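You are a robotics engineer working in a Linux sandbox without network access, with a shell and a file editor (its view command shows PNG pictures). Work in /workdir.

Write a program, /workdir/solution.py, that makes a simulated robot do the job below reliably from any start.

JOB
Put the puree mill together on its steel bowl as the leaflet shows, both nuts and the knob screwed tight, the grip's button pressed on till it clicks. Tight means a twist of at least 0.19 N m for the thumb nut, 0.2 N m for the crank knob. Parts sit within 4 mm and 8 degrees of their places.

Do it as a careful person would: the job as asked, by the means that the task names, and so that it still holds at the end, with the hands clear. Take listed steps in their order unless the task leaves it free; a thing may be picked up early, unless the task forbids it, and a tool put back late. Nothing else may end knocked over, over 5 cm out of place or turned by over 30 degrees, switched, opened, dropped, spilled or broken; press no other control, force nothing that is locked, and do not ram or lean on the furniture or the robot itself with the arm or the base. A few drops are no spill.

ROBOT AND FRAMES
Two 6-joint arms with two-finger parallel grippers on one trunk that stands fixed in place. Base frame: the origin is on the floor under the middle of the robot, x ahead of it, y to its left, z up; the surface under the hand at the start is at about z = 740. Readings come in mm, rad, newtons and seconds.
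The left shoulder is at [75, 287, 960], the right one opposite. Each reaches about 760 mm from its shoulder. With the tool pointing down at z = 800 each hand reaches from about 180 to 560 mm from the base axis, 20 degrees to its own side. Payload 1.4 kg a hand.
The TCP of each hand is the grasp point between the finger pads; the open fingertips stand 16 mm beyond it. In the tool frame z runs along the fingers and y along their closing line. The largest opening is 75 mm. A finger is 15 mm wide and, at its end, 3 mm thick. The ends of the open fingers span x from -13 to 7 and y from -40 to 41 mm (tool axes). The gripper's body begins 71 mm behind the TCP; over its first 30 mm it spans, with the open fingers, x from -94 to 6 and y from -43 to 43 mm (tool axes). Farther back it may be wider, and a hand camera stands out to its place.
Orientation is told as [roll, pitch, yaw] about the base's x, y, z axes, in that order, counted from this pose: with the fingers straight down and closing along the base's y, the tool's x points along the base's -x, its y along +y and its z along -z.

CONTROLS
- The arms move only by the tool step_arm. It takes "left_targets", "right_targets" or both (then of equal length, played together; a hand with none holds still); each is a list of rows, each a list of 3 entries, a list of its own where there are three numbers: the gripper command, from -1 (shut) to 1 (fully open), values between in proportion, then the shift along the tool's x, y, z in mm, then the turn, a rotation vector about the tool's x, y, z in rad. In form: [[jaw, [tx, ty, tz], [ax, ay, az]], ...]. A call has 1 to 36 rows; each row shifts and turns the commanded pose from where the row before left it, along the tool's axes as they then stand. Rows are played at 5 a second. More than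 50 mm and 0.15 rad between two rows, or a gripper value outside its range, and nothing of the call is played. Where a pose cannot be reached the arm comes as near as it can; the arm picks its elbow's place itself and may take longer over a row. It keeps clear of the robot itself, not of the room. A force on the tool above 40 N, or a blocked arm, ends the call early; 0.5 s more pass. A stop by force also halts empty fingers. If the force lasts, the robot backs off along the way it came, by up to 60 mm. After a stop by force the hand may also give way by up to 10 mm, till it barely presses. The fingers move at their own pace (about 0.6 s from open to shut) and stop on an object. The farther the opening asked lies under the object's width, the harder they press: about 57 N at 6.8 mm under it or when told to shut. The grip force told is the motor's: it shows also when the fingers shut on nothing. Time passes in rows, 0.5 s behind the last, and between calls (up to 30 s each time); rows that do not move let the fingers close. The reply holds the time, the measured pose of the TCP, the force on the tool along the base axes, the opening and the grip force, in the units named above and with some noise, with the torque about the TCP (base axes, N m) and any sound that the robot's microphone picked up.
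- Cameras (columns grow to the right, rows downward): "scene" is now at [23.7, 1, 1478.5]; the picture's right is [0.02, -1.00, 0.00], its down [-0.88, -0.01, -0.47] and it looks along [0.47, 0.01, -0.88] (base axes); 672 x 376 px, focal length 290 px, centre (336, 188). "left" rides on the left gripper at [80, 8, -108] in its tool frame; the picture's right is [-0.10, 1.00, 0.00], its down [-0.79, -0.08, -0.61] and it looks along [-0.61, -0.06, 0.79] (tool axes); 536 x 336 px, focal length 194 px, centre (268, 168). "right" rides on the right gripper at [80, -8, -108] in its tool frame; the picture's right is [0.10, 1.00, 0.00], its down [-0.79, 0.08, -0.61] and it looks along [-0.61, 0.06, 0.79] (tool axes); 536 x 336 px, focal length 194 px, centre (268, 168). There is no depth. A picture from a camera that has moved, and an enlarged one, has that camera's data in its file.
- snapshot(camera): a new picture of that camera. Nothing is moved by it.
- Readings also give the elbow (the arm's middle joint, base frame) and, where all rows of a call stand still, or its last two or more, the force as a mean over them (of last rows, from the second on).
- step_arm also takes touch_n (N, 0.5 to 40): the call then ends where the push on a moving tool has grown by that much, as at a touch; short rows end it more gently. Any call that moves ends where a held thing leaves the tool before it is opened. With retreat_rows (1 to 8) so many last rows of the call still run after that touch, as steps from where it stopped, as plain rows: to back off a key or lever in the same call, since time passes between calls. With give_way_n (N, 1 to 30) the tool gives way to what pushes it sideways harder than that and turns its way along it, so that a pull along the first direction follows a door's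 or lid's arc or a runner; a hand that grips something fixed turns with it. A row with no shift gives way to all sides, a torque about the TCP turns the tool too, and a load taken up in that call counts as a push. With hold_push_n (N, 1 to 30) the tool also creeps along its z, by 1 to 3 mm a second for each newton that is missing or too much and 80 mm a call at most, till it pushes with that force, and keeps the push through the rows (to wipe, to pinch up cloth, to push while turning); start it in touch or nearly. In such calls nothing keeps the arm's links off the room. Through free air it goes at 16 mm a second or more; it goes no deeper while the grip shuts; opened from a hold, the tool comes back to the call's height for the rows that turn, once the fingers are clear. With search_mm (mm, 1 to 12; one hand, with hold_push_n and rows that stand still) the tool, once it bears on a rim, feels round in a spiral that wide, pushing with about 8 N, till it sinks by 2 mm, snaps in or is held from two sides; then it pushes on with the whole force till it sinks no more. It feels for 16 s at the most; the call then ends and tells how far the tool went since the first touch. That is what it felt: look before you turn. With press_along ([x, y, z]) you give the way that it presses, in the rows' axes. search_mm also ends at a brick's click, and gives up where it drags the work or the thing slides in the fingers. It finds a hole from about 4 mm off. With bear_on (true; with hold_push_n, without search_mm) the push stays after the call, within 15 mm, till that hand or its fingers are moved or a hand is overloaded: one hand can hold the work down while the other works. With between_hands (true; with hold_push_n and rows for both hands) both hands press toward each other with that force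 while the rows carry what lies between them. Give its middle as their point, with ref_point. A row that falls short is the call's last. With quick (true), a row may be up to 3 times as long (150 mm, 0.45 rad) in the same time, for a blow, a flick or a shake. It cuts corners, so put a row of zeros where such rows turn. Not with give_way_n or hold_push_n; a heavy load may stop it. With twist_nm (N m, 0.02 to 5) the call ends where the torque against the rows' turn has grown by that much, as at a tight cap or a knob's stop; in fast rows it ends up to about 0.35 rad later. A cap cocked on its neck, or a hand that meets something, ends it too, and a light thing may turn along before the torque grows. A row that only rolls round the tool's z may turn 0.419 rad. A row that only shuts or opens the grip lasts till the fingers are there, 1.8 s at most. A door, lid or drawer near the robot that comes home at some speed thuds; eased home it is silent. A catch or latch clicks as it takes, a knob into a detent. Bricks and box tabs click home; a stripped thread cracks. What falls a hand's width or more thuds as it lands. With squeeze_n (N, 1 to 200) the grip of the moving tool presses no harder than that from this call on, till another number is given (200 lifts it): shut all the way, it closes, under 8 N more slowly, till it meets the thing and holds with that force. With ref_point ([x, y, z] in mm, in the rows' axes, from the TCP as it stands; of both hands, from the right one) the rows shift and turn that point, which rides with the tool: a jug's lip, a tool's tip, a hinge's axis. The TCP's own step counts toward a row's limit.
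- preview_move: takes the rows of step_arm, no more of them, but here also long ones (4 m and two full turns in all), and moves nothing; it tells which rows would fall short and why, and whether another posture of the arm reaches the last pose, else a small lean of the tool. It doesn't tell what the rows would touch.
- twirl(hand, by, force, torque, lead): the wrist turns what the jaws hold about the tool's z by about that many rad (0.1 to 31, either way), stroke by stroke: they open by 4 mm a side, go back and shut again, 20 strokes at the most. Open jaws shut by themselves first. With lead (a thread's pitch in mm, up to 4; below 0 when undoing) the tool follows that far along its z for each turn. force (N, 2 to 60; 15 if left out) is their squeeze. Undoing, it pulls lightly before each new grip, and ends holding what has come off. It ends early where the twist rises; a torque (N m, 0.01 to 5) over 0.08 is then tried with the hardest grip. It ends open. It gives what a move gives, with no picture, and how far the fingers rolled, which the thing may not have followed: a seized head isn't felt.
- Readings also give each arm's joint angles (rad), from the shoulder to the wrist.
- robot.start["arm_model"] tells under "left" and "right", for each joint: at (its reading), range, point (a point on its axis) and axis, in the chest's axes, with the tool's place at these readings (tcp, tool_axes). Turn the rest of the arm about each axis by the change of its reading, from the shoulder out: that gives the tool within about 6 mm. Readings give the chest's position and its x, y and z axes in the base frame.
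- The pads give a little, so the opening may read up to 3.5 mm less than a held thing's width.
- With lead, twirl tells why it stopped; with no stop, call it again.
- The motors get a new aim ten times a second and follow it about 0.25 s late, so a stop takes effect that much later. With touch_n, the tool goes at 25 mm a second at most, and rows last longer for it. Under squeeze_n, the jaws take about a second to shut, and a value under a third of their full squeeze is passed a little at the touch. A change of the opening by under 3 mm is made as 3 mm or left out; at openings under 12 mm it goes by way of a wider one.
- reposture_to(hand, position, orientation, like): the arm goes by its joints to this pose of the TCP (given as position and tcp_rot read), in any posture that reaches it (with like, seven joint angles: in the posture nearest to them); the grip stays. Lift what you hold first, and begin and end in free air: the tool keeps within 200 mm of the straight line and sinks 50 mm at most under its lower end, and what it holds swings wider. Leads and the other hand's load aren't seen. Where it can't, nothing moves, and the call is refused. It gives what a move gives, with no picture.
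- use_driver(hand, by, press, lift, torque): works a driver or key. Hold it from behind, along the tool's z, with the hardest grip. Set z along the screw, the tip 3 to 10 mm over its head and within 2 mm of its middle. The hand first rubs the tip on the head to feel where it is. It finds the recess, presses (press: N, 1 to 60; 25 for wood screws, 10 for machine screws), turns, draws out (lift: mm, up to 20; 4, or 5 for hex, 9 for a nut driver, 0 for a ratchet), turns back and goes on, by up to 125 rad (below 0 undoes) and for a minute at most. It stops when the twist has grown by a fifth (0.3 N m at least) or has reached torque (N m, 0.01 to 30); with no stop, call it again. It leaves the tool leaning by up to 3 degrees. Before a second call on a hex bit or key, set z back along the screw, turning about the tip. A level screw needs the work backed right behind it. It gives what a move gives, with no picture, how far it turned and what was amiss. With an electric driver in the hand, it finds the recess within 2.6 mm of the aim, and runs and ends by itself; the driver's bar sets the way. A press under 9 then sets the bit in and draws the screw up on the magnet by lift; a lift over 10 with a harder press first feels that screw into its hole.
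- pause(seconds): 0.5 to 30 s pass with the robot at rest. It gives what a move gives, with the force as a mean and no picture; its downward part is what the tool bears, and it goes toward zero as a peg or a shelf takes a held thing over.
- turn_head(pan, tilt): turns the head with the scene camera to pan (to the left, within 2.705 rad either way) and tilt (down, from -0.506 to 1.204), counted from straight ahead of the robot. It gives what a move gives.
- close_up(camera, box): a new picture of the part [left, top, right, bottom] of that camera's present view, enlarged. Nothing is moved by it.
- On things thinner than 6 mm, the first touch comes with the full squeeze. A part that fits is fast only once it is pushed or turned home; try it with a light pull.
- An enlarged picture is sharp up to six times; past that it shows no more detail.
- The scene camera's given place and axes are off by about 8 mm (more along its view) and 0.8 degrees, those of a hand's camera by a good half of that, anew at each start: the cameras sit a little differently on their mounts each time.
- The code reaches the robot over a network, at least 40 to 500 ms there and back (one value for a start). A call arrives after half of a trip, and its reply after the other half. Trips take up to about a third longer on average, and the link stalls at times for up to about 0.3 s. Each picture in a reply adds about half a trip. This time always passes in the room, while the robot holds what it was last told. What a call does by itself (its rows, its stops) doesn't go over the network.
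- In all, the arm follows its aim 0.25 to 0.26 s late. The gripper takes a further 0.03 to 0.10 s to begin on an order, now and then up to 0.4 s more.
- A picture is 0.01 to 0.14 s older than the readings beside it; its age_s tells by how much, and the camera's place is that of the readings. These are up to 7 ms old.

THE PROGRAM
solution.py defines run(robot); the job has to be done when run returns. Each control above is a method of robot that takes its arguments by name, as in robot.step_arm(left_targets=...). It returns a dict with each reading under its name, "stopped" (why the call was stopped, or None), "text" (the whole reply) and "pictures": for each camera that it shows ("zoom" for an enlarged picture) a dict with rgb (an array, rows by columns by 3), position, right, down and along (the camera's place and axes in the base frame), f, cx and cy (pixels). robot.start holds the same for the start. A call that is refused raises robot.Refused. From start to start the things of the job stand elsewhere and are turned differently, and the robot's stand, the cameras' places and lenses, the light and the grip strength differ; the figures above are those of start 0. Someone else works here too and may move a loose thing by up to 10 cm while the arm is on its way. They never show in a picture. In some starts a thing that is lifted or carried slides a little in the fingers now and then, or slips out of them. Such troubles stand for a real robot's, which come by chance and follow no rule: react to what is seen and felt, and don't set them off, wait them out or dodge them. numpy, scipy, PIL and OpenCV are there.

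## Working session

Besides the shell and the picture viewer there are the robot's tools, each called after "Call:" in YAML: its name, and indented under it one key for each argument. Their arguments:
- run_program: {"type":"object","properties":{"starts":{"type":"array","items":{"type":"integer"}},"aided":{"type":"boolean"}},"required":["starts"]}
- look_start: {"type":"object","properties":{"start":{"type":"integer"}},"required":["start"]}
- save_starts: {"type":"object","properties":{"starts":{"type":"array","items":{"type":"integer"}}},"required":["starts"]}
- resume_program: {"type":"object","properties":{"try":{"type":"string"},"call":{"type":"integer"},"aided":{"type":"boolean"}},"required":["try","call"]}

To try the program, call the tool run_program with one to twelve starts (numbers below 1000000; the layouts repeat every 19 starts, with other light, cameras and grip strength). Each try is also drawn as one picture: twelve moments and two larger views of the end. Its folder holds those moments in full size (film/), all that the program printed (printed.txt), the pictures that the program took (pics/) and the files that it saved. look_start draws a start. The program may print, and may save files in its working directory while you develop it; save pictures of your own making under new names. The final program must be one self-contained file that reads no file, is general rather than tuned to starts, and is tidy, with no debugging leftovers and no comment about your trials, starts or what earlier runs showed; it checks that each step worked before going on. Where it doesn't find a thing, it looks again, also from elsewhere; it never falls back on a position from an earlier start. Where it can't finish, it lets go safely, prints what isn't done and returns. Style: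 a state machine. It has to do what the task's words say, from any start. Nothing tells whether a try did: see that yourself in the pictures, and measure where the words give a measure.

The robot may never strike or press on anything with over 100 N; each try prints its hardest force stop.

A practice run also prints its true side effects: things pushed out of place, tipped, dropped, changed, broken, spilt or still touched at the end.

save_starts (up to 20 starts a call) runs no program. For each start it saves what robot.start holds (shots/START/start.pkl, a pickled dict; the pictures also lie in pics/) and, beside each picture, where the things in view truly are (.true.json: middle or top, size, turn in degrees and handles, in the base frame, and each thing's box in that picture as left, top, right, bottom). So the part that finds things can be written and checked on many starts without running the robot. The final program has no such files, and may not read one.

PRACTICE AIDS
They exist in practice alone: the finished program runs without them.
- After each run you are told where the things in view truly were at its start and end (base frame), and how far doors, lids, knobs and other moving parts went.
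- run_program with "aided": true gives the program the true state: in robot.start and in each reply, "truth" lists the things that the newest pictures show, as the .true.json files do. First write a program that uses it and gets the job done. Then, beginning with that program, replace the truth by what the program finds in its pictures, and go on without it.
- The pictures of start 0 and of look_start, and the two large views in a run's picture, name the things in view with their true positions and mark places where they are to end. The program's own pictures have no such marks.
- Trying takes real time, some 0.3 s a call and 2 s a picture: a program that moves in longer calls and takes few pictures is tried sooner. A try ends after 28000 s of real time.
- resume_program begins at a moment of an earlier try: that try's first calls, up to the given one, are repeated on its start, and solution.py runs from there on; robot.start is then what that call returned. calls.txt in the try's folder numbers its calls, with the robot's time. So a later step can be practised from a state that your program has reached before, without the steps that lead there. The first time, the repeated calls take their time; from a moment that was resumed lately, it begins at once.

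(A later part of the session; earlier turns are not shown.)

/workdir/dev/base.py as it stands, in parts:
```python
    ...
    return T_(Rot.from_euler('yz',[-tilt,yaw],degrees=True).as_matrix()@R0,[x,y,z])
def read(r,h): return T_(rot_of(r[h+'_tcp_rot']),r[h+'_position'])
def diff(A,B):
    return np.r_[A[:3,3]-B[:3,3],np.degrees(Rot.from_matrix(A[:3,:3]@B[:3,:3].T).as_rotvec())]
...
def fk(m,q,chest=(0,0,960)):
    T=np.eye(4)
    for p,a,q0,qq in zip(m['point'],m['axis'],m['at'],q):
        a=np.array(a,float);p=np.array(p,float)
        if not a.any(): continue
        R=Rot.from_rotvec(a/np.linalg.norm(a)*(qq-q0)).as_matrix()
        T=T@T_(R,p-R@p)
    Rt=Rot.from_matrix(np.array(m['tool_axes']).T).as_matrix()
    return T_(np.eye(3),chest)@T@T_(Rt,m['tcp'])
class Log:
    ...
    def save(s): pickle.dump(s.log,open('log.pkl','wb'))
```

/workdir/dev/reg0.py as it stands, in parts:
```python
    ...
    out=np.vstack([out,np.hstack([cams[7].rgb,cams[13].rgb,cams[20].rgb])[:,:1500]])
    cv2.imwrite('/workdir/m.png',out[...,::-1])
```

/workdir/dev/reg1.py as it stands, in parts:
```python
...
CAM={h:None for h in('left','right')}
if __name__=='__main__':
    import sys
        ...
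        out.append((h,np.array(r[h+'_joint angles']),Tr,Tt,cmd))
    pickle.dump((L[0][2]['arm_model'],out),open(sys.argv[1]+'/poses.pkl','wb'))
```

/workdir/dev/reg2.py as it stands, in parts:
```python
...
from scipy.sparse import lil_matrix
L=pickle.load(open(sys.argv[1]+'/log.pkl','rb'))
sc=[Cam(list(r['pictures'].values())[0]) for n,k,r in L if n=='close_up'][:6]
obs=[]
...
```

```bash
mkdir -p /workdir/src && cd /workdir && cat > src/10_geometry.py <<'EOF'
"""Assembles the puree mill on its bowl.

The scene camera maps the table's speckle; each picture of a hand camera is
matched to that map, which tells where the hand truly is.  Parts are located by
fitting the edges of their shapes to the pictures.  Lengths are in mm, angles
in rad, and poses are 4 x 4 matrices in the frame of the table map.
"""
import itertools

import cv2
import numpy as np
from scipy import ndimage
from scipy.optimize import least_squares
from scipy.spatial.transform import Rotation

TABLE_Z = 740.0
UP = np.array([0.0, 0.0, 1.0])
DEG = np.pi / 180
TOOL_DOWN = np.diag([-1.0, 1.0, -1.0])
FULL_OPENING = 75.0
SIDES = {"left": 1, "right": -1}


class Setback(Exception):
    """A step did not work out; the state machine decides how to go on."""


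# ---------------------------------------------------------------- geometry

def frame(rotation=np.eye(3), position=(0, 0, 0)):
    pose = np.eye(4)
    pose[:3, :3] = rotation
    pose[:3, 3] = position
    return pose


def turn(rotvec):
    return cv2.Rodrigues(np.asarray(rotvec, float))[0]


def rotvec_of(rotation):
    return Rotation.from_matrix(rotation).as_rotvec()


def inverse(pose):
    return frame(pose[:3, :3].T, -pose[:3, :3].T @ pose[:3, 3])


def apply(pose, points):
    return np.asarray(points, float) @ pose[:3, :3].T + pose[:3, 3]


def upright(x, y, z=TABLE_Z, yaw=0.0):
    return frame(turn(UP * yaw), (x, y, z))


def tool_pose(position, yaw=0.0, lean=0.0):
    """Fingers down, the camera looking toward yaw; lean swings the fingers that way."""
    return frame(turn(UP * yaw) @ turn([0, -lean, 0]) @ TOOL_DOWN, position)


def shifted(pose, shift):
    return frame(pose[:3, :3], pose[:3, 3] + shift)


def nudged(pose, change):
    """The pose shifted by change[:3] and turned about its own origin by change[3:]."""
    return frame(turn(change[3:]) @ pose[:3, :3], pose[:3, 3] + change[:3])


def change_between(start, end):
    return np.r_[end[:3, 3] - start[:3, 3], rotvec_of(end[:3, :3] @ start[:3, :3].T)]


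def yaw_of(pose):
    return np.arctan2(pose[1, 0] - pose[0, 1], pose[0, 0] + pose[1, 1])


def tilt_of(pose):
    return np.arccos(np.clip(pose[2, 2], -1, 1))


def bearing(vector):
    return np.arctan2(vector[1], vector[0])


def heading(angle):
    return np.array([np.cos(angle), np.sin(angle), 0.0])


def wrapped(angle, period=2 * np.pi):
    return (angle + period / 2) % period - period / 2


def norm(vectors):
    return np.linalg.norm(vectors, axis=-1)


def unit(vectors):
    return vectors / np.maximum(norm(vectors), 1e-9)[..., None]


def blurred(image, sigma):
    return cv2.GaussianBlur(image, (0, 0), sigma)


def peak_offset(before, at, after):
    """Where a parabola through three samples peaks, counted from the middle one."""
    return 0.5 * (before - after) / np.minimum(before - 2 * at + after, -1e-9)


EOF
cat > src/20_table.py <<'EOF'
# ---------------------------------------------------------------- pictures and the table map

class View:
    """A picture with its camera's pose and lens."""

    def __init__(self, picture, pose=None):
        self.rgb = np.asarray(picture["rgb"], np.uint8)
        self.f = picture["f"]
        self.centre = np.array([picture["cx"], picture["cy"]]) - 0.5
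        self.size = np.array(self.rgb.shape[1::-1])
        axes = np.column_stack([picture["right"], picture["down"], picture["along"]])
        self.told_pose = frame(Rotation.from_matrix(axes).as_matrix(), picture["position"])
        self.pose = self.told_pose if pose is None else pose

    def project(self, points, pose=None):
        local = apply(inverse(self.pose if pose is None else pose), points)
        return self.centre + self.f * local[..., :2] / np.maximum(local[..., 2:], 1.0)

    def rays(self, pixels, pose=None):
        flat = (np.asarray(pixels, float) - self.centre) / self.f
        rotation = (self.pose if pose is None else pose)[:3, :3]
        return flat @ rotation[:, :2].T + rotation[:, 2]

    def on_level(self, pixels, z=TABLE_Z, pose=None):
        eye = (self.pose if pose is None else pose)[:3, 3]
        rays = self.rays(pixels, pose)
        return eye + rays * (z - eye[2]) / rays[..., 2:]

    def shows(self, pixels, border=0):
        return np.all((pixels >= border) & (pixels <= self.size - 1 - border), axis=-1)

    def from_above(self, corner, shape, z=TABLE_Z):
        """The picture laid on a level, 1 mm a cell (rows along x), and the cells it covers."""
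        back = inverse(self.pose)
        lens = np.array([[self.f, 0, self.centre[0]], [0, self.f, self.centre[1]], [0, 0, 1]])
        warp = lens @ np.column_stack([back[:3, 1], back[:3, 0], apply(back, [*corner, z])])
        flags = cv2.INTER_LINEAR | cv2.WARP_INVERSE_MAP
        size = (int(shape[1]), int(shape[0]))
        covered = cv2.warpPerspective(np.full(self.rgb.shape[:2], 255, np.uint8), warp, size, flags=flags)
        depth = warp[2, 0] * np.arange(size[0]) + warp[2, 1] * np.arange(size[1])[:, None] + warp[2, 2]
        return cv2.warpPerspective(self.rgb, warp, size, flags=flags), (covered == 255) & (depth > 0)


def log_colours(rgb, sigma=1.0):
    return np.log(blurred(rgb.astype(np.float32), sigma) + 4)


def greenness(logs):
    return logs[..., 1] - 0.5 * (logs[..., 0] + logs[..., 2])


def speckle(rgb, covered):
    """The fine grain of the green table top at even contrast, and where it is seen."""
    logs = log_colours(rgb)
    grey = logs.mean(axis=2)
    bare = covered & (greenness(logs) > 0.07) & (np.abs(grey - blurred(grey, 2.3)) < 0.09)
    bare = cv2.erode(bare.astype(np.float32), np.ones((5, 5), np.uint8))

    def local_mean(values, sigma):
        return blurred(values * bare, sigma) / np.maximum(blurred(bare, sigma), 1e-3)

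    grain = grey - local_mean(grey, 3.5)
    return np.clip(grain / np.sqrt(local_mean(grain ** 2, 8) + 1e-6), -2.5, 2.5) * bare, bare


class TableMap:
    """The table top seen from above; it locates any camera that sees enough of it."""

    CORNER = np.array([0, -900])
    SHAPE = np.array([1000, 1800])

    def __init__(self, views):
        grain, count = np.zeros((2, *self.SHAPE), np.float32)
        for view in views:
            part, bare = speckle(*view.from_above(self.CORNER, self.SHAPE))
            grain += part
            count += bare
        self.grain = grain / np.maximum(count, 1)
        self.bare = count > 0

    def matches(self, view, reach, half, spacing):
        """Pixels of the view and the table points that they show, sought within reach."""
        eye = view.pose[:3, 3]
        span = np.clip(2.2 * (eye[2] - TABLE_Z), 200, 480)
        border = half + reach
        low = np.maximum(eye[:2] - span - self.CORNER, border).astype(int)
        high = np.minimum(eye[:2] + span - self.CORNER, self.SHAPE - border - 1).astype(int)
        grain, bare = speckle(*view.from_above(self.CORNER + low, high - low))
        filled = cv2.blur(bare, (2 * half + 1, 2 * half + 1))
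        seen, true = [], []
        for row, col in itertools.product(*(range(half, n - half, spacing) for n in grain.shape)):
            if filled[row, col] < 0.75:
                continue
            r, c = low + (row, col)
            score = cv2.matchTemplate(self.grain[r - border:r + border + 1, c - border:c + border + 1],
                                      grain[row - half:row + half + 1, col - half:col + half + 1], cv2.TM_CCORR)
            i, j = np.unravel_index(score.argmax(), score.shape)
            if 0 < min(i, j) and max(i, j) < 2 * reach and score[i, j] > 0.22 * (2 * half + 1) ** 2:
                offset = (i + peak_offset(*score[i - 1:i + 2, j]), j + peak_offset(*score[i, j - 1:j + 2]))
                seen.append([*(self.CORNER + (r, c)), TABLE_Z])
                true.append([*(self.CORNER + (r, c) + offset - reach), TABLE_Z])
        return view.project(np.reshape(seen, (-1, 3))), np.reshape(true, (-1, 3))

    def locate(self, view, reach):
        """Corrects view.pose; returns the matched pixels and points, or None with the pose kept."""
        guess = view.pose
        spacing = int(np.clip((guess[2, 3] - TABLE_Z) / 12, 8, 20))
        pixels, points = self.matches(view, reach, 18, spacing + 8)
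        if len(points) < 10:
            return None
        warp, agree = cv2.findHomography(view.on_level(pixels)[:, :2], points[:, :2], cv2.RANSAC, 2.0)
        if warp is None or agree.sum() < 10:
            return None
        pixels, points = pixels[agree.ravel() > 0], points[agree.ravel() > 0]
        for stage in range(3):
            if stage:
                pixels, points = self.matches(view, 4, 14, spacing)
            if len(points) < 10:
                break
            fit = least_squares(lambda x: (view.project(points, nudged(view.pose, x)) - pixels).ravel(),
                                np.zeros(6), loss="soft_l1", f_scale=0.3, x_scale=[1, 1, 1, .005, .005, .005])
            view.pose = nudged(view.pose, fit.x)
            close = norm(view.on_level(pixels) - points) < 0.9
            if stage and close.sum() >= 25 and close.mean() > 0.5 and norm(fit.x[:3]) < 1.0:
                return pixels[close], points[close]
        view.pose = guess
        return None


EOF
cat > src/50_arm.py <<'EOF'
# ---------------------------------------------------------------- the arms

class Kinematics:
    """Closed-form joint angles of an arm, from the model that the robot gives."""

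    def __init__(self, model, chest):
        points, axes = np.array(model["point"]) + chest, np.array(model["axis"])
        tool = frame(np.array(model["tool_axes"]).T, np.array(model["tcp"]) + chest)
        self.limits = np.array(model["range"])[[0, 1, 3, 4, 5, 6]]
        self.base = points[0] * (1, 1, 0)
        wrist = points[6] + axes[6] * ((points[5] - points[6]) @ axes[6])
        self.wrist_in_tool = apply(inverse(tool), wrist)
        outward = np.cross(axes[1], UP)
        chain = [complex((p - self.base) @ outward, p[2]) for p in (points[1], points[3], points[4], wrist)]
        self.shoulder = chain[0]
        self.lengths = np.abs(np.diff(chain))
        self.signs = np.sign([axes[0, 2], -1, 1, -1, axes[5] @ outward, axes[6] @ tool[:3, 2]])
        self.zero = np.zeros(6)
        self.signs[2] = -1
        self.zero = np.array(model["at"])[[0, 1, 3, 4, 5, 6]] - self.solve(tool)[0]

    def solve(self, pose):
        """Joint angles, points on the joints' axes and those axes; None where the arm is too short."""
        wrist = apply(pose, self.wrist_in_tool)
        azimuth = bearing(wrist - self.base)
        outward, across = heading(azimuth), heading(azimuth + np.pi / 2)
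        along = pose[:3, 2]
        pitch = np.arctan2(along @ outward, -along[2]) - np.pi / 2
        upper, fore, neck = self.lengths
        knuckle = complex((wrist - self.base) @ outward, wrist[2]) - neck * np.exp(1j * pitch)
        line = knuckle - self.shoulder
        cosine = (abs(line) ** 2 + upper ** 2 - fore ** 2) / (2 * abs(line) * upper)
        if abs(cosine) >= 1:
            return None
        raised = np.angle(line) + np.arccos(cosine)
        elbow = self.shoulder + upper * np.exp(1j * raised)
        slope = np.angle(knuckle - elbow)
        swing_axis = unit(np.cross(along, across))
        roll = np.arctan2(-pose[:3, 1] @ swing_axis, pose[:3, 0] @ swing_axis)
        angles = [azimuth, raised, slope - raised, pitch - slope, np.arcsin(along @ across), wrapped(roll + np.pi)]
        points = [self.base + outward * p.real + UP * p.imag for p in (self.shoulder, elbow, knuckle)]
        return (self.zero + self.signs * angles, np.array([self.base, *points, wrist, wrist]),
                np.array([UP, across, across, across, swing_axis, along]))

    def slack(self, pose):
        """How far the joints stay from their limits at this pose; below 0 it is out of reach."""
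        solved = self.solve(pose)
        if solved is None:
            return -1.0
        stretch = self.lengths[:2].sum() - norm(solved[1][3] - solved[1][1])
        return min(np.min(solved[0] - self.limits[:, 0]), np.min(self.limits[:, 1] - solved[0]), (stretch - 6) / 60)


class PoseError:
    """Learns how the hand's true pose differs from the pose that its motors read."""

    NOISE = np.array([1.0, 1.0, 1.0, 0.004, 0.004, 0.004])

    def __init__(self, kinematics):
        self.kinematics = kinematics
        self.samples = []
        self.weights = None

    def basis(self, read):
        """Columns: the change of pose that each likely cause would bring, at its likely size."""
        solved = self.kinematics.solve(read)
        while solved is None:
            read = shifted(read, 10 * unit(self.kinematics.base + UP * read[2, 3] - read[:3, 3]) - 3 * UP)
            solved = self.kinematics.solve(read)
        _, points, axes = solved
        tip, none = read[:3, 3], np.zeros(3)
        columns = []
        for point, axis in zip(points, axes):
            sweep = np.cross(axis, tip - point)
            columns += [0.015 * np.r_[sweep, axis], 0.04 * np.r_[none, axis], 3e-5 * sweep[2] * np.r_[sweep, axis]]
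        for axis in (*np.eye(3), *read[:3, :3].T, axes[1], np.cross(axes[1], UP), axes[4]):
            columns += [np.r_[4 * axis, none], np.r_[none, 0.004 * axis]]
        for axis in axes[3:5]:
            columns.append(np.r_[2 * np.cross(axis, read[:3, 0]), none])
        return np.array(columns).T

    def learn(self, read, true):
        self.samples = [s for s in self.samples if self.nearness(s[0], read) < 0.95]
        self.samples.append((read, self.basis(read), change_between(read, true)))
        rows = np.vstack([basis / self.NOISE[:, None] for _, basis, _ in self.samples])
        values = np.concatenate([error / self.NOISE for _, _, error in self.samples])
        self.weights = np.linalg.solve(rows.T @ rows + np.eye(rows.shape[1]), rows.T @ values)

    @staticmethod
    def nearness(one, other):
        change = change_between(one, other)
        return np.exp(-(norm(change[:3]) / 200) ** 2 - (norm(change[3:]) / 1.0) ** 2)

    def at(self, read):
        if not self.samples:
            return np.zeros(6)
        last, basis, error = self.samples[-1]
        return self.basis(read) @ self.weights + self.nearness(last, read) * (error - basis @ self.weights)

    def true_pose(self, read):
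        return nudged(read, self.at(read))

    def read_pose(self, true):
        read = true
        for _ in range(3):
            read = nudged(true, -self.at(read))
        return read


class Arm:
    """One arm with its gripper and camera, moved by true poses."""

    def __init__(self, robot, side):
        self.robot, self.side = robot, side
        self.reply = robot.start
        self.kinematics = Kinematics(robot.start["arm_model"][side], robot.start["chest position"])
        self.error = PoseError(self.kinematics)
        self.command = self.read
        self.opening = FULL_OPENING
        self.mount = inverse(self.read) @ View(robot.start["pictures"][side]).told_pose

    def reading(self, name):
        return np.array(self.reply[f"{self.side}_{name}"])

    @property
    def read(self):
        rotation = Rotation.from_euler("xyz", self.reading("tcp_rot")).as_matrix()
        return frame(rotation @ TOOL_DOWN, self.reading("position"))

    @property
    def pose(self):
        return self.error.true_pose(self.read)

    def rows_through(self, commands, pace, spin=0.13):
        """Rows that lead the commanded pose through the given ones, and the pose after each row."""
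        rows, poses, last = [], [], self.command
        jaw = float(np.clip(2 * self.opening / FULL_OPENING - 1, -1, 1))
        for command in commands:
            change = change_between(last, command)
            count = int(max(1, np.ceil(norm(change[:3]) / pace), np.ceil(norm(change[3:]) / spin)))
            for _ in range(count):
                back = last[:3, :3].T
                rows.append([jaw, (back @ change[:3] / count).tolist(), (back @ change[3:] / count).tolist()])
                last = nudged(last, change / count)
                poses.append(last)
        return rows, poses

    def play(self, commands, pace=40.0, spin=0.13, **options):
        """Leads the commanded pose through the given ones; returns why it stopped early, or None."""
        rows, poses = self.rows_through(commands, pace, spin)
        for first in range(0, len(rows), 36):
            self.reply = self.robot.step_arm(**{f"{self.side}_targets": rows[first:first + 36]}, **options)
            if self.reply["stopped"]:
                self.command = self.read
                return self.reply["stopped"]
            self.command = poses[first:first + 36][-1]
        return None

    def move(self, *poses, **options):
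        return self.play([self.error.read_pose(pose) for pose in poses], **options)

    def look(self, table):
        """A picture from the hand; where it shows enough table, the hand's true pose is learnt."""
        view = View(self.robot.snapshot(camera=self.side)["pictures"][self.side], self.pose @ self.mount)
        view.matched = (self.error.samples and table.locate(view, 14)) or table.locate(view, 60)
        if view.matched:
            self.error.learn(self.read, view.pose @ inverse(self.mount))
        return view


def close_up(robot, camera, wide, points, border=6.0):
    """An enlarged picture of the part of a wide view that holds the points."""
    pixels = wide.project(points)
    low, high = pixels.min(axis=0) - border, pixels.max(axis=0) + border
    size = np.ceil(wide.size * np.clip(np.max((high - low) / wide.size), 1 / 6, 0.9))
    corner = np.clip(np.round((low + high - size) / 2), 0, wide.size - size)
    box = [int(v) for v in (*corner, *(corner + size))]
    return View(robot.close_up(camera=camera, box=box)["pictures"]["zoom"], wide.pose)


EOF
cat > dev/lib.py <<'EOF'
import glob,sys,types,pickle,time,os,json
_src=''.join(open(f).read() for f in sorted(glob.glob('/workdir/src/*.py')))
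open('/workdir/dev/_mill_%d.py'%os.getpid(),'w').write(_src); os.replace('/workdir/dev/_mill_%d.py'%os.getpid(),'/workdir/dev/mill.py')
sys.dont_write_bytecode=True
import mill
from mill import *
from base import Log
np.set_printoptions(precision=2,suppress=True,linewidth=200)
def show(c): return np.r_[c[:3],c[3:]/DEG]
def load(run):
    d=glob.glob('/workdir/runs/%03d_*'%int(run))[0]
    return pickle.load(open(d+'/log.pkl','rb'))
def save_img(ims,cols=2,name='/workdir/m.png'):
    h=max(i.shape[0] for i in ims);w=max(i.shape[1] for i in ims)
    W=np.zeros((h*((len(ims)+cols-1)//cols),w*cols,3),np.uint8)
    for j,i in enumerate(ims): W[h*(j//cols):h*(j//cols)+i.shape[0],w*(j%cols):w*(j%cols)+i.shape[1]]=i if i.ndim==3 else i[...,None]
    cv2.imwrite(name,W[...,::-1])
EOF
cat > dev/t1.py <<'EOF'
from lib import *
m,out=pickle.load(open('../runs/003_start0/poses.pkl','rb'))
K={h:Kinematics(m[h],[0,0.1,959.9]) for h in m}
print(K['left'].lengths,K['left'].wrist_in_tool,K['right'].wrist_in_tool,K['left'].zero,K['right'].zero)
E={h:PoseError(K[h]) for h in m}
for h,q,Tr,Tt,cmd in out[:13]+out[-8:]:
    print(h,(K[h].solve(Tr)[0]-q[[0,1,3,4,5,6]])*1000,round(K[h].slack(Tr),2),show(change_between(E[h].true_pose(Tr),Tt)))
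    E[h].learn(Tr,Tt)
EOF
cd dev && python3 t1.py
```

```text
[263.99 252.18  74.03] [ -43.97    0.06 -166.32] [ -43.95    0.04 -166.29] [ 0.    1.57  0.24 -0.24  1.57  0.  ] [-0.    1.57  0.24 -0.24  1.57 -0.  ]
right [-0.74 -2.47  0.9   0.15 -0.23 -0.72] 0.89 [ 2.34  0.14 -3.66  2.86 -3.39 -2.91]
right [ 0.6  -0.14  0.67  1.02 -0.2  -0.37] 0.51 [-0.09  0.34 -0.56  0.01  0.    0.02]
right [-1.79 -1.29 -0.62  0.44 -1.2  -0.76] 0.84 [-1.    1.26 -0.47 -0.36 -0.21 -0.08]
right [ 0.45  0.14 -0.55  0.31  0.59 -1.52] 0.85 [ 1.89 -0.86  2.33  0.18 -0.01  0.11]
right [-1.04 -0.68 -0.26  1.28  0.37 -0.02] 0.48 [-0.17 -0.47 -0.92 -0.17  0.16 -0.07]
right [-0.13 -2.53  2.89 -0.98  0.76 -0.1 ] 0.56 [ 0.92 -4.43 -0.9   0.28  0.09  0.14]
right [ 0.36  1.41 -2.27  2.46 -0.15 -0.61] -0.0 [-1.96  7.18 -3.05 -0.68  0.07  0.37]
right [-0.56  0.81  0.26 -0.49  0.47 -0.54] 0.07 [-2.5  -1.16  1.06 -0.11 -0.18 -0.  ]
right [-0.21 -1.92  2.7  -1.23 -1.33 -2.16] 0.13 [ 0.11 -1.72  0.58 -0.25 -0.33 -0.22]
right [ 0.56 -1.02  2.74 -1.42  1.   -0.42] 0.32 [ 1.13 -0.4  -1.   -0.25 -0.1  -0.06]
right [ 0.15  1.13 -0.55  1.97  0.78  0.18] 0.9 [-0.13  0.3  -0.24  0.07  0.03 -0.01]
right [-1.85  0.35 -0.95  1.21 -0.95  1.17] 1.05 [ 2.07 -0.98  6.5   0.36 -0.07  0.22]
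right [-0.48 -0.31  0.39 -0.5  -0.23 -1.45] 0.92 [-0.16  0.23 -0.07  0.15 -0.1  -0.09]
left [-0.21 -0.13 -0.43 -0.09 -0.12 -0.19] 0.89 [ 8.25  6.33  2.18 -1.99 -0.43  4.5 ]
left [ 0.11 -0.    0.3   1.48  0.91  1.13] 0.52 [ 1.17 -0.36 -0.35  0.05 -0.03 -0.08]
left [-0.49 -1.25  0.86  0.29 -0.38  1.52] 0.89 [-1.95  1.16  1.29 -0.21  0.17 -0.25]
left [ 0.81  0.03 -0.57  0.52  1.47  0.83] 0.84 [-2.43 -1.2  -0.17  0.01 -0.14  0.19]
left [ 0.39  2.17 -3.86  3.25 -0.27  0.41] 0.02 [-2.23  2.45 -2.92  1.19 -0.28 -0.06]
left [-0.68  0.58 -2.3   2.12  0.51  0.28] 0.08 [-0.78  1.06 -0.28  0.38 -0.06 -0.16]
left [-0.03  4.31 -7.87  5.47 -0.25  0.01] 0.11 [-0.56  0.91 -0.5   0.35 -0.18  0.13]
left [ 0.85  1.07 -1.82  1.72  0.32 -1.13] 0.31 [ 0.5   1.6  -2.15  0.33 -0.11  0.  ]
```

```bash
cd /workdir && cat > dev/exp.py <<'EOF'
from lib import *
def park_pose(h): sg=SIDES[h]; return tool_pose([120,sg*530,1000],sg*70*DEG)
def setup(robot):
    arms={h:Arm(robot,h) for h in SIDES}
    for h,a in arms.items(): a.move(tool_pose([260,SIDES[h]*400,1000]),park_pose(h))
    robot.turn_head(pan=0,tilt=1.05)
    wide=View(robot.snapshot(camera='scene')['pictures']['scene'])
    tiles=[close_up(robot,'scene',wide,[[x+a,y+b,740] for a in(0,300) for b in (0,460)],2) for x in (150,450) for y in(-690,-230,230)]
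    table=TableMap(tiles)
    seen=[]
    for h,a in arms.items():
        for y,yaw in((420,10),(200,-20)):
            a.move(tool_pose([380,SIDES[h]*y,930],SIDES[h]*yaw*DEG))
            v=a.look(table); seen.append((a,a.read,v,v.matched[0],wide.project(v.matched[1])))
        a.move(tool_pose([260,SIDES[h]*400,1000]))
    def res(x):
        T=nudged(wide.pose,np.r_[0,0,0,x[:2],0])
        return np.concatenate([(v.project(wide.on_level(us,pose=T),nudged(v.pose,x[2+6*i:8+6*i]))-uv).ravel() for i,(a,rd,v,uv,us) in enumerate(seen)])
    x=least_squares(res,np.zeros(2+6*len(seen)),x_scale='jac').x
    print('scene tilt',x[:2]/DEG)
    T=nudged(wide.pose,np.r_[0,0,0,x[:2],0])
    for v in tiles+[wide]: v.pose=T
    for a in arms.values(): a.error.samples=[]
    for i,(a,rd,v,uv,us) in enumerate(seen): a.error.learn(rd,nudged(v.pose,x[2+6*i:8+6*i])@inverse(a.mount))
    return arms,wide,tiles,TableMap(tiles)
def box_pts(c,s): return np.array(c)+np.array(list(itertools.product((-.5,.5),repeat=3)))*s
def P(x,y,z,yaw=0,lean=0): return tool_pose([x,y,z],yaw*DEG,lean*DEG)
EOF
cat > solution.py <<'EOF'
import sys; sys.path.insert(0,'/workdir/dev')
from exp import *
V=[]
def run(robot):
    robot=Log(robot)
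    try: go(robot)
    finally: robot.save(); pickle.dump(V,open('views.pkl','wb'))
def go(robot):
    arms,wide,tiles,table=setup(robot)
    L,R=arms['left'],arms['right']
    V.append(('wide',wide)); V.extend(('tile',t) for t in tiles)
    T={t['name']:t for t in robot.start['truth']}
    def pts(n):
        s=np.array(T[n]['size']); return box_pts(T[n]['centre'],[s[0]*.8,s[0]*.8,s[2]])
    for n in T: V.append((n,close_up(robot,'scene',wide,pts(n))))
    def shoot(a,*names):
        v=a.look(table); print(a.side,names,a.pose[:3,3],len(v.matched[0]) if v.matched else None,a.reply['stopped'])
        V.append(('w',v))
        for n in names:
            if isinstance(n,str): V.append((n,close_up(robot,a.side,v,pts(n))))
            else: V.append((n[0],close_up(robot,a.side,v,box_pts(*n[1:]))))
        return v
    L.move(P(480,348,880)); shoot(L,'mill hopper',('mill hopper',[418,317,814],30))
    L.move(P(400,400,880,-20,20),P(400,400,790,-28,25)); shoot(L,'mill hopper',('mill hopper',[470,290,760],60))
    L.move(P(400,400,880,-20,20),P(270,220,880,-35),P(270,220,800,-35)); shoot(L,'cross bar',('cross bar',[261,206,757],50))
    L.move(P(350,165,800,-25,15),P(350,165,785,-25,20)); shoot(L,('thumb nut',[387,147,747],26),'mill bowl')
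    L.move(P(350,165,900,-25,20),P(260,400,1000))
    R.move(P(530,-321,880,0,10)); shoot(R,'mill paddle',('mill paddle',[549,-321,820],30))
    R.move(P(470,-321,880,0,10),P(490,-321,800,0,25)); shoot(R,'mill paddle',('mill paddle',[549,-321,820],30),'sieve disc')
    R.move(P(450,-200,800,22,25),P(480,-180,775,22,25)); shoot(R,'sieve disc',('sieve disc',[540,-158,760],30),'mill paddle')
    R.move(P(450,-200,820,22,10),P(390,-175,785,20,0)); shoot(R,'thrust collar','grip button','mill crank')
    R.move(P(390,-175,850,20,0),P(280,-125,850,10,0),P(275,-125,800,10,15)); shoot(R,'mill crank','grip button')
    R.move(P(275,-125,850,10,0),P(216,-40,850,80,0),P(216,-45,785,80,20)); shoot(R,'mill spring')
    R.move(P(216,-40,850,80,0),P(225,-260,850,80,0),P(225,-255,790,85,20)); shoot(R,'wooden grip')
    R.move(P(225,-260,850,80,0),P(233,-405,850,80,0),P(233,-405,785,85,20)); shoot(R,'crank knob')
    # gripper from the other hand
    R.move(P(233,-405,900,0,0),P(330,-60,900,0,0))
    L.move(P(290,130,930,-90,35))
    v=shoot(L)
    for yaw,op in((0,75),(0,26),(0,0),(90,75),(45,75)):
        R.opening=op; R.move(P(330,-60,900,yaw,0),P(330,-60,900,yaw,0),P(330,-60,900,yaw,0)); w=shoot(R)
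        V.append((('own',op,R.pose,R.reading('gripper_width')),close_up(robot,'right',w,apply(R.pose,box_pts([0,0,0],[20,90,40])))))
        v=shoot(L); V.append((('grip',op,R.pose),v))
        V.append((('grip',op,R.pose),close_up(robot,'left',v,apply(R.pose,box_pts([0,0,-70],[200,60,200])))))
        V.append((('tip',op,R.pose),close_up(robot,'left',v,apply(R.pose,box_pts([-10,0,-10],[50,80,60])))))
    V.append((('own',75,L.pose,L.reading('gripper_width')),close_up(robot,'left',v,apply(L.pose,box_pts([0,0,0],[20,90,40])))))
    L.move(P(260,400,1000))
    # bowl
    c=np.array([409,15,800.]);g=c+64.5*heading(-50*DEG)
    R.opening=45;R.move(P(*g[:2],860,40));shoot(R,'mill bowl');R.move(P(*g,40),pace=15);print(R.reply['text'])
    R.opening=0;R.play([R.command]*3);print(R.reply['text']);shoot(R,'mill bowl')
    R.move(P(*g[:2],825,40),pace=8);print(R.reply['text']);shoot(R,'mill bowl')
    R.move(P(g[0]-80,g[1],825,40),pace=15);shoot(R,'mill bowl')
    R.move(P(g[0]-80,g[1],790,40),pace=5,touch_n=5);print(R.reply['text'])
    robot.step_arm(right_targets=[[-1,[0,0,0],[0,0,0]]]*2);print(robot.log[-1][2]['text'])
    R.opening=30;R.play([R.command]*3);R.move(P(g[0]-80,g[1],880,40))
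    robot.snapshot(camera='scene')
EOF
```

```text
(no output)
```

Call:
run_program:
  starts: [0]
  aided: true

```text
start 0: the program ran to its end; ended at 107 s after 135 calls; force stops 0; side effects: none; picture: runs/004_start0/film.png
truly, at the start (base frame, mm): mill bowl middle [409.0, 15.0, 777.0], turned -110.0 degrees; mill hopper middle [498.0, 348.0, 782.0], turned -159.0 degrees; sieve disc middle [540.0, -158.0, 757.0], turned 81.0 degrees; mill paddle middle [549.0, -321.0, 788.0], turned -41.0 degrees; mill spring middle [216.0, -21.0, 747.0], turned 135.0 degrees; thrust collar middle [404.0, -171.0, 743.0], turned 120.0 degrees; cross bar middle [261.0, 206.0, 757.0], turned -125.0 degrees; mill crank middle [310.0, -121.0, 767.0], turned -83.0 degrees; wooden grip middle [220.0, -223.0, 757.0], turned -119.0 degrees; thumb nut middle [387.0, 147.0, 747.0], turned -9.0 degrees; thumb nut middle [514.0, 171.0, 747.0], turned -157.0 degrees; crank knob middle [233.0, -377.0, 747.0], turned 168.0 degrees; grip button middle [325.0, -198.0, 747.0], turned -38.0 degrees; bar rest middle [261.0, 206.0, 747.0], turned -125.0 degrees
truly, at the end (base frame, mm): mill bowl middle [409.0, 15.0, 777.0], turned -110.0 degrees; mill hopper middle [498.0, 348.0, 782.0], turned -159.0 degrees; sieve disc middle [540.0, -158.0, 757.0], turned 81.0 degrees; mill paddle middle [549.0, -321.0, 788.0], turned -41.0 degrees; mill spring middle [216.0, -21.0, 747.0], turned 135.0 degrees; thrust collar middle [404.0, -171.0, 743.0], turned 120.0 degrees; cross bar middle [261.0, 206.0, 757.0], turned -125.0 degrees; mill crank middle [310.0, -121.0, 767.0], turned -83.0 degrees; wooden grip middle [220.0, -223.0, 757.0], turned -119.0 degrees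; thumb nut middle [387.0, 147.0, 747.0], turned -9.0 degrees; thumb nut middle [514.0, 171.0, 747.0], turned -157.0 degrees; crank knob middle [233.0, -377.0, 747.0], turned 168.0 degrees; grip button middle [325.0, -198.0, 747.0], turned -38.0 degrees; bar rest middle [261.0, 206.0, 747.0], turned -125.0 degrees; leaflet middle [749.0, 81.0, 873.0], turned -92.0 degrees
left_wrist_torque: [0.01, -0.01, 0.0]
left_gripper_width: 75.0
left_gripper_force: 0.0
left_joint angles: [-0.349, -0.087, 0.0, 1.831, 1.393, 1.602, -0.431]
left_elbow: [57.1, 298.9, 1223.0]
right_position: [370.6, -198.2, 893.0]
right_tcp_rot: [-0.215, -0.106, -0.675]
right_ft_force: [-1.9, -1.7, -2.2]
right_wrist_torque: [0.05, -0.04, 0.08]
right_gripper_width: 0.0
right_gripper_force: 31.6
right_joint angles: [0.309, 0.456, 0.0, 1.614, 1.196, 1.777, 1.011]
right_elbow: [190.0, -259.0, 1197.0]
right joints allow a turn about the tool's z of: [1.047, -3.142]
chest position: [0.0, 0.1, 959.9]
chest axes: [[1.0, 0.0, 0.0], [0.0, 1.0, 0.0], [0.0, 0.0, 1.0]]
head pan, tilt: [0.0, 1.051]
right ('mill bowl',) [ 373.27 -195.5   888.63] 442 None
right ('mill bowl',) [ 359.66 -116.95  873.93] 384 None
time: 103.4
left_position: [249.2, 394.1, 1000.1]
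left_tcp_rot: [0.03, 0.009, -0.082]
left_ft_force: [-0.9, -0.4, -1.4]
left_wrist_torque: [-0.01, -0.05, 0.0]
left_gripper_width: 75.0
left_gripper_force: 0.0
left_joint angles: [-0.349, -0.087, 0.0, 1.831, 1.393, 1.602, -0.431]
left_elbow: [57.1, 298.9, 1223.0]
right_position: [360.5, -129.6, 848.0]
right_tcp_rot: [-0.21, -0.119, -0.677]
right_ft_force: [-0.5, 0.3, 0.0]
right_wrist_torque: [-0.01, 0.04, 0.01]
right_gripper_width: 0.0
right_gripper_force: 32.0
right_joint angles: [0.49, 0.576, 0.0, 1.616, 1.1, 1.759, 1.194]
right_elbow: [204.0, -222.9, 1181.0]
right joints allow a turn about the tool's z of: [0.698, -3.316]
chest position: [0.0, 0.1, 959.9]
chest axes: [[1.0, 0.0, 0.0], [0.0, 1.0, 0.0], [0.0, 0.0, 1.0]]
head pan, tilt: [0.0, 1.051]
time: 104.4
left_position: [249.2, 394.1, 1000.1]
left_tcp_rot: [0.03, 0.009, -0.082]
left_ft_force: [-1.4, 0.1, -1.5]
left_mean force: [-1.52, -0.47, -1.05]
left_wrist_torque: [-0.02, -0.07, -0.01]
left_gripper_width: 75.0
left_gripper_force: 0.1
left_joint angles: [-0.349, -0.087, 0.0, 1.831, 1.393, 1.602, -0.431]
left_elbow: [57.1, 298.9, 1223.0]
right_position: [360.8, -129.7, 847.9]
right_tcp_rot: [-0.21, -0.119, -0.677]
right_ft_force: [0.3, -0.5, 0.5]
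right_mean force: [-0.16, 0.35, 0.75]
right_wrist_torque: [-0.03, 0.04, -0.01]
right_gripper_width: 0.0
right_gripper_force: 31.0
right_joint angles: [0.49, 0.576, 0.0, 1.616, 1.1, 1.761, 1.194]
right_elbow: [205.1, -222.9, 1181.0]
right joints allow a turn about the tool's z of: [0.698, -3.316]
chest position: [0.0, 0.1, 959.9]
chest axes: [[1.0, 0.0, 0.0], [0.0, 1.0, 0.0], [0.0, 0.0, 1.0]]
head pan, tilt: [0.0, 1.051]
```

```bash
cd /workdir; grep -v -E '^(left_|chest|head|right_joint|right_elbow|right joints|right_tcp_rot)' runs/004_start0/printed.txt | cut -c1-200
```

```text
scene tilt [-0.23  0.29]
left ('mill hopper', ('mill hopper', [418, 317, 814], 30)) [482.89 349.94 878.91] 299 None
left ('mill hopper', ('mill hopper', [470, 290, 760], 60)) [397.28 393.85 793.94] 487 None
left ('cross bar', ('cross bar', [261, 206, 757], 50)) [268.48 220.51 802.05] 187 None
left (('thumb nut', [387, 147, 747], 26), 'mill bowl') [350.61 165.05 781.72] 530 None
right ('mill paddle', ('mill paddle', [549, -321, 820], 30)) [ 537.25 -321.85  887.85] 338 None
right ('mill paddle', ('mill paddle', [549, -321, 820], 30), 'sieve disc') [ 491.04 -319.54  805.86] 593 None
right ('sieve disc', ('sieve disc', [540, -158, 760], 30), 'mill paddle') [ 481.42 -181.27  774.11] 329 None
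right ('thrust collar', 'grip button', 'mill crank') [ 389.52 -174.72  783.16] 363 None
right ('mill crank', 'grip button') [ 272.9  -123.79  800.94] 587 None
right ('mill spring',) [219.79 -39.   820.66] 177 None
right ('wooden grip',) [ 223.68 -243.7   863.55] 320 None
right ('crank knob',) [ 237.92 -395.33  882.33] 255 None
left () [291.13 132.41 931.71] 123 None
right () [322.56 -64.06 935.44] 523 None
left () [290.97 132.45 931.39] 123 None
right () [322.31 -63.21 935.36] 568 None
left () [290.88 132.18 931.52] 129 None
right () [322.34 -63.19 935.38] 570 None
left () [291.21 132.56 931.55] 115 None
right () [323.5  -65.57 934.88] 531 None
left () [291.22 132.11 931.65] 119 None
right () [321.5  -59.67 936.01] 362 None
left () [291.12 132.35 931.46] 122 None
right ('mill bowl',) [ 366.77 -184.13  924.35] 422 None
time: 94.6
right_position: [369.8, -200.1, 874.9]
right_ft_force: [-1.2, 1.4, 0.7]
right_wrist_torque: [0.03, 0.05, -0.01]
right_gripper_width: 45.4
right_gripper_force: 0.0
time: 96.2
right_position: [369.7, -201.1, 874.1]
right_ft_force: [-1.7, 0.1, -0.4]
right_mean force: [-0.85, 0.11, 0.64]
right_wrist_torque: [-0.01, -0.01, 0.0]
right_gripper_width: 0.0
right_gripper_force: 31.8
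right ('mill bowl',) [ 371.48 -197.39  869.77] 467 None
time: 98.3
right_position: [370.6, -198.2, 893.0]
right_ft_force: [-1.9, -1.7, -2.2]
right_wrist_torque: [0.05, -0.04, 0.08]
right_gripper_width: 0.0
right_gripper_force: 31.6
right ('mill bowl',) [ 373.27 -195.5   888.63] 442 None
right ('mill bowl',) [ 359.66 -116.95  873.93] 384 None
time: 103.4
right_position: [360.5, -129.6, 848.0]
right_ft_force: [-0.5, 0.3, 0.0]
right_wrist_torque: [-0.01, 0.04, 0.01]
right_gripper_width: 0.0
right_gripper_force: 32.0
time: 104.4
right_position: [360.8, -129.7, 847.9]
right_ft_force: [0.3, -0.5, 0.5]
right_mean force: [-0.16, 0.35, 0.75]
right_wrist_torque: [-0.03, 0.04, -0.01]
right_gripper_width: 0.0
right_gripper_force: 31.0
```

```bash
cd /workdir/dev && cat > t2.py <<'EOF'
from lib import *
import re
L=load(sys.argv[1])
i=0
for n,k,r in L:
    if r is None or n=='start': continue
    i+=1
    t=[l for l in r['text'].split('\n') if not re.match(r'(left_|right_|chest|head|time|taken|left joints|right joints|[\d.]+ times)',l)]
    if t or r['stopped']: print(i,n,r.get('time'),r['stopped'],t)
EOF
python3 t2.py 4
```

```text
74 step_arm 58.7 None ["right hand out of reach, approached as far as the arm can: row 15 (row 15: the arm would meet the robot's body; short by 13.0 mm and 0.07 rad)"]
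83 step_arm 70.7 None ['right hand out of reach, approached as far as the arm can: row 21 (row 21: joint 4 at its end (1 is at the shoulder); short by 29.0 mm and 0.0 rad)']
104 step_arm 82.7 None ['right hand out of reach, approached as far as the arm can: row 2 (row 2: joint 4 at its end (1 is at the shoulder); short by 3.0 mm and 0.122 rad)']
```

```bash
cd /workdir/dev && cat > t3.py <<'EOF'
from lib import *
V=pickle.load(open('../runs/004_start0/views.pkl','rb'))
def plane(v,o,ex,ey,xr,yr,s,step=10,gain=1,gamma=1,lines=True):
    X,Y=np.meshgrid(np.arange(xr[0],xr[1],1/s),np.arange(yr[1],yr[0],-1/s))
    uv=v.project(np.array(o)+X[...,None]*ex+Y[...,None]*ey).astype(np.float32)
    im=cv2.remap(v.rgb,uv[...,0],uv[...,1],cv2.INTER_CUBIC)
    im=np.clip(255*(im/255.*gain)**gamma,0,255).astype(np.uint8)
    ov=im.copy()
    for x in range(int(np.ceil(xr[0]/step))*step,int(xr[1]),step):
        u=int(round((x-xr[0])*s)); cv2.line(ov,(u,0),(u,im.shape[0]),(0,255,255),1); cv2.putText(im,str(x),(u+1,10),0,.35,(255,255,0))
    for y in range(int(np.ceil(yr[0]/step))*step,int(yr[1]),step):
        u=int(round((yr[1]-y)*s)); cv2.line(ov,(0,u),(im.shape[1],u),(0,255,255),1); cv2.putText(im,str(y),(0,u-1),0,.35,(255,255,0))
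    return cv2.addWeighted(im,.8,ov,.2,0)
if __name__=='__main__':
    for i,(n,v) in enumerate(V): print(i,n if isinstance(n,str) else n[:2],end='; ')
    g=[(n,v) for n,v in V if n[0] in('grip','tip')]
    ims=[]
    for k in(2,3):
        (n,w),(_,z),(_,t)=g[3*k:3*k+3]
        T=n[2]; ex=T[:3,0] if k==2 else T[:3,1]
        print(apply(inverse(T),w.pose[:3,3]))
        ims+=[plane(w,T[:3,3],ex,-T[:3,2],(-140,140),(-30,200),2.8,20,1.5,.6),plane(t,T[:3,3],ex,-T[:3,2],(-50,50),(-25,57),7.8,5,1.5,.6)]
    save_img(ims)
EOF
python3 t3.py
```

```text
0 wide; 1 tile; 2 tile; 3 tile; 4 tile; 5 tile; 6 tile; 7 mill bowl; 8 mill hopper; 9 sieve disc; 10 mill paddle; 11 mill spring; 12 thrust collar; 13 cross bar; 14 mill crank; 15 wooden grip; 16 thumb nut; 17 crank knob; 18 grip button; 19 bar rest; 20 w; 21 mill hopper; 22 mill hopper; 23 w; 24 mill hopper; 25 mill hopper; 26 w; 27 cross bar; 28 cross bar; 29 w; 30 thumb nut; 31 mill bowl; 32 w; 33 mill paddle; 34 mill paddle; 35 w; 36 mill paddle; 37 mill paddle; 38 sieve disc; 39 w; 40 sieve disc; 41 sieve disc; 42 mill paddle; 43 w; 44 thrust collar; 45 grip button; 46 mill crank; 47 w; 48 mill crank; 49 grip button; 50 w; 51 mill spring; 52 w; 53 wooden grip; 54 w; 55 crank knob; 56 w; 57 w; 58 ('own', 75); 59 w; 60 ('grip', 75); 61 ('grip', 75); 62 ('tip', 75); 63 w; 64 ('own', 26); 65 w; 66 ('grip', 26); 67 ('grip', 26); 68 ('tip', 26); 69 w; 70 ('own', 0); 71 w; 72 ('grip', 0); 73 ('grip', 0); 74 ('tip', 0); 75 w; 76 ('own', 75); 77 w; 78 ('grip', 75); 79 ('grip', 75); 80 ('tip', 75); 81 w; 82 ('own', 75); 83 w; 84 ('grip', 75); 85 ('grip', 75); 86 ('tip', 75); 87 ('own', 75); 88 w; 89 mill bowl; 90 w; 91 mill bowl; 92 w; 93 mill bowl; 94 w; 95 mill bowl; [ 27.75 310.64 -93.29]
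[ -5.35 313.75 -93.95]
```

View /workdir/m.png

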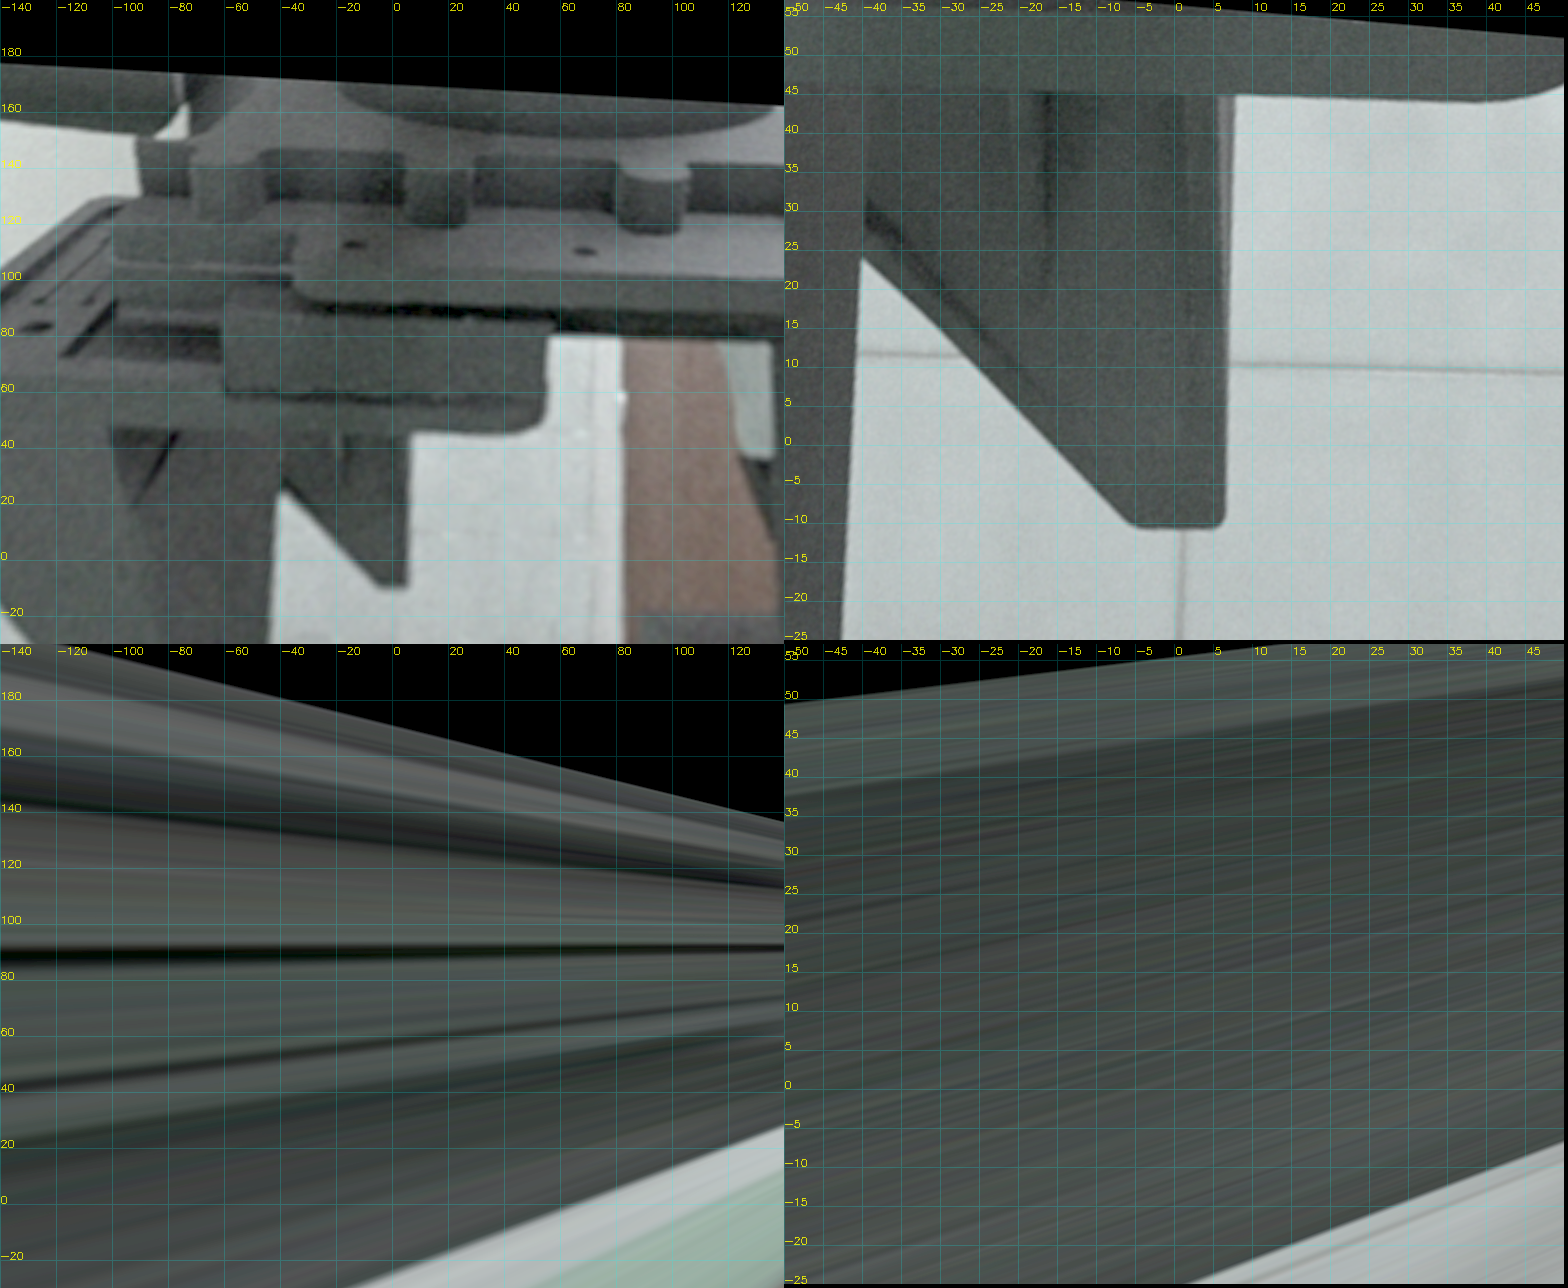

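```bash
cd /workdir/dev && cat > t4.py <<'EOF'
from t3 import *
g=lambda i:np.clip(255*(V[i][1].rgb/255.*1.3)**.75,0,255).astype(np.uint8)
save_img([cv2.putText(g(i),str(i),(3,12),0,.5,(255,255,0)) for i in (21,22,24,25,33,34,36,37,41,42,46,48)],3)
EOF
python3 t4.py
```

```text
(no output)
```

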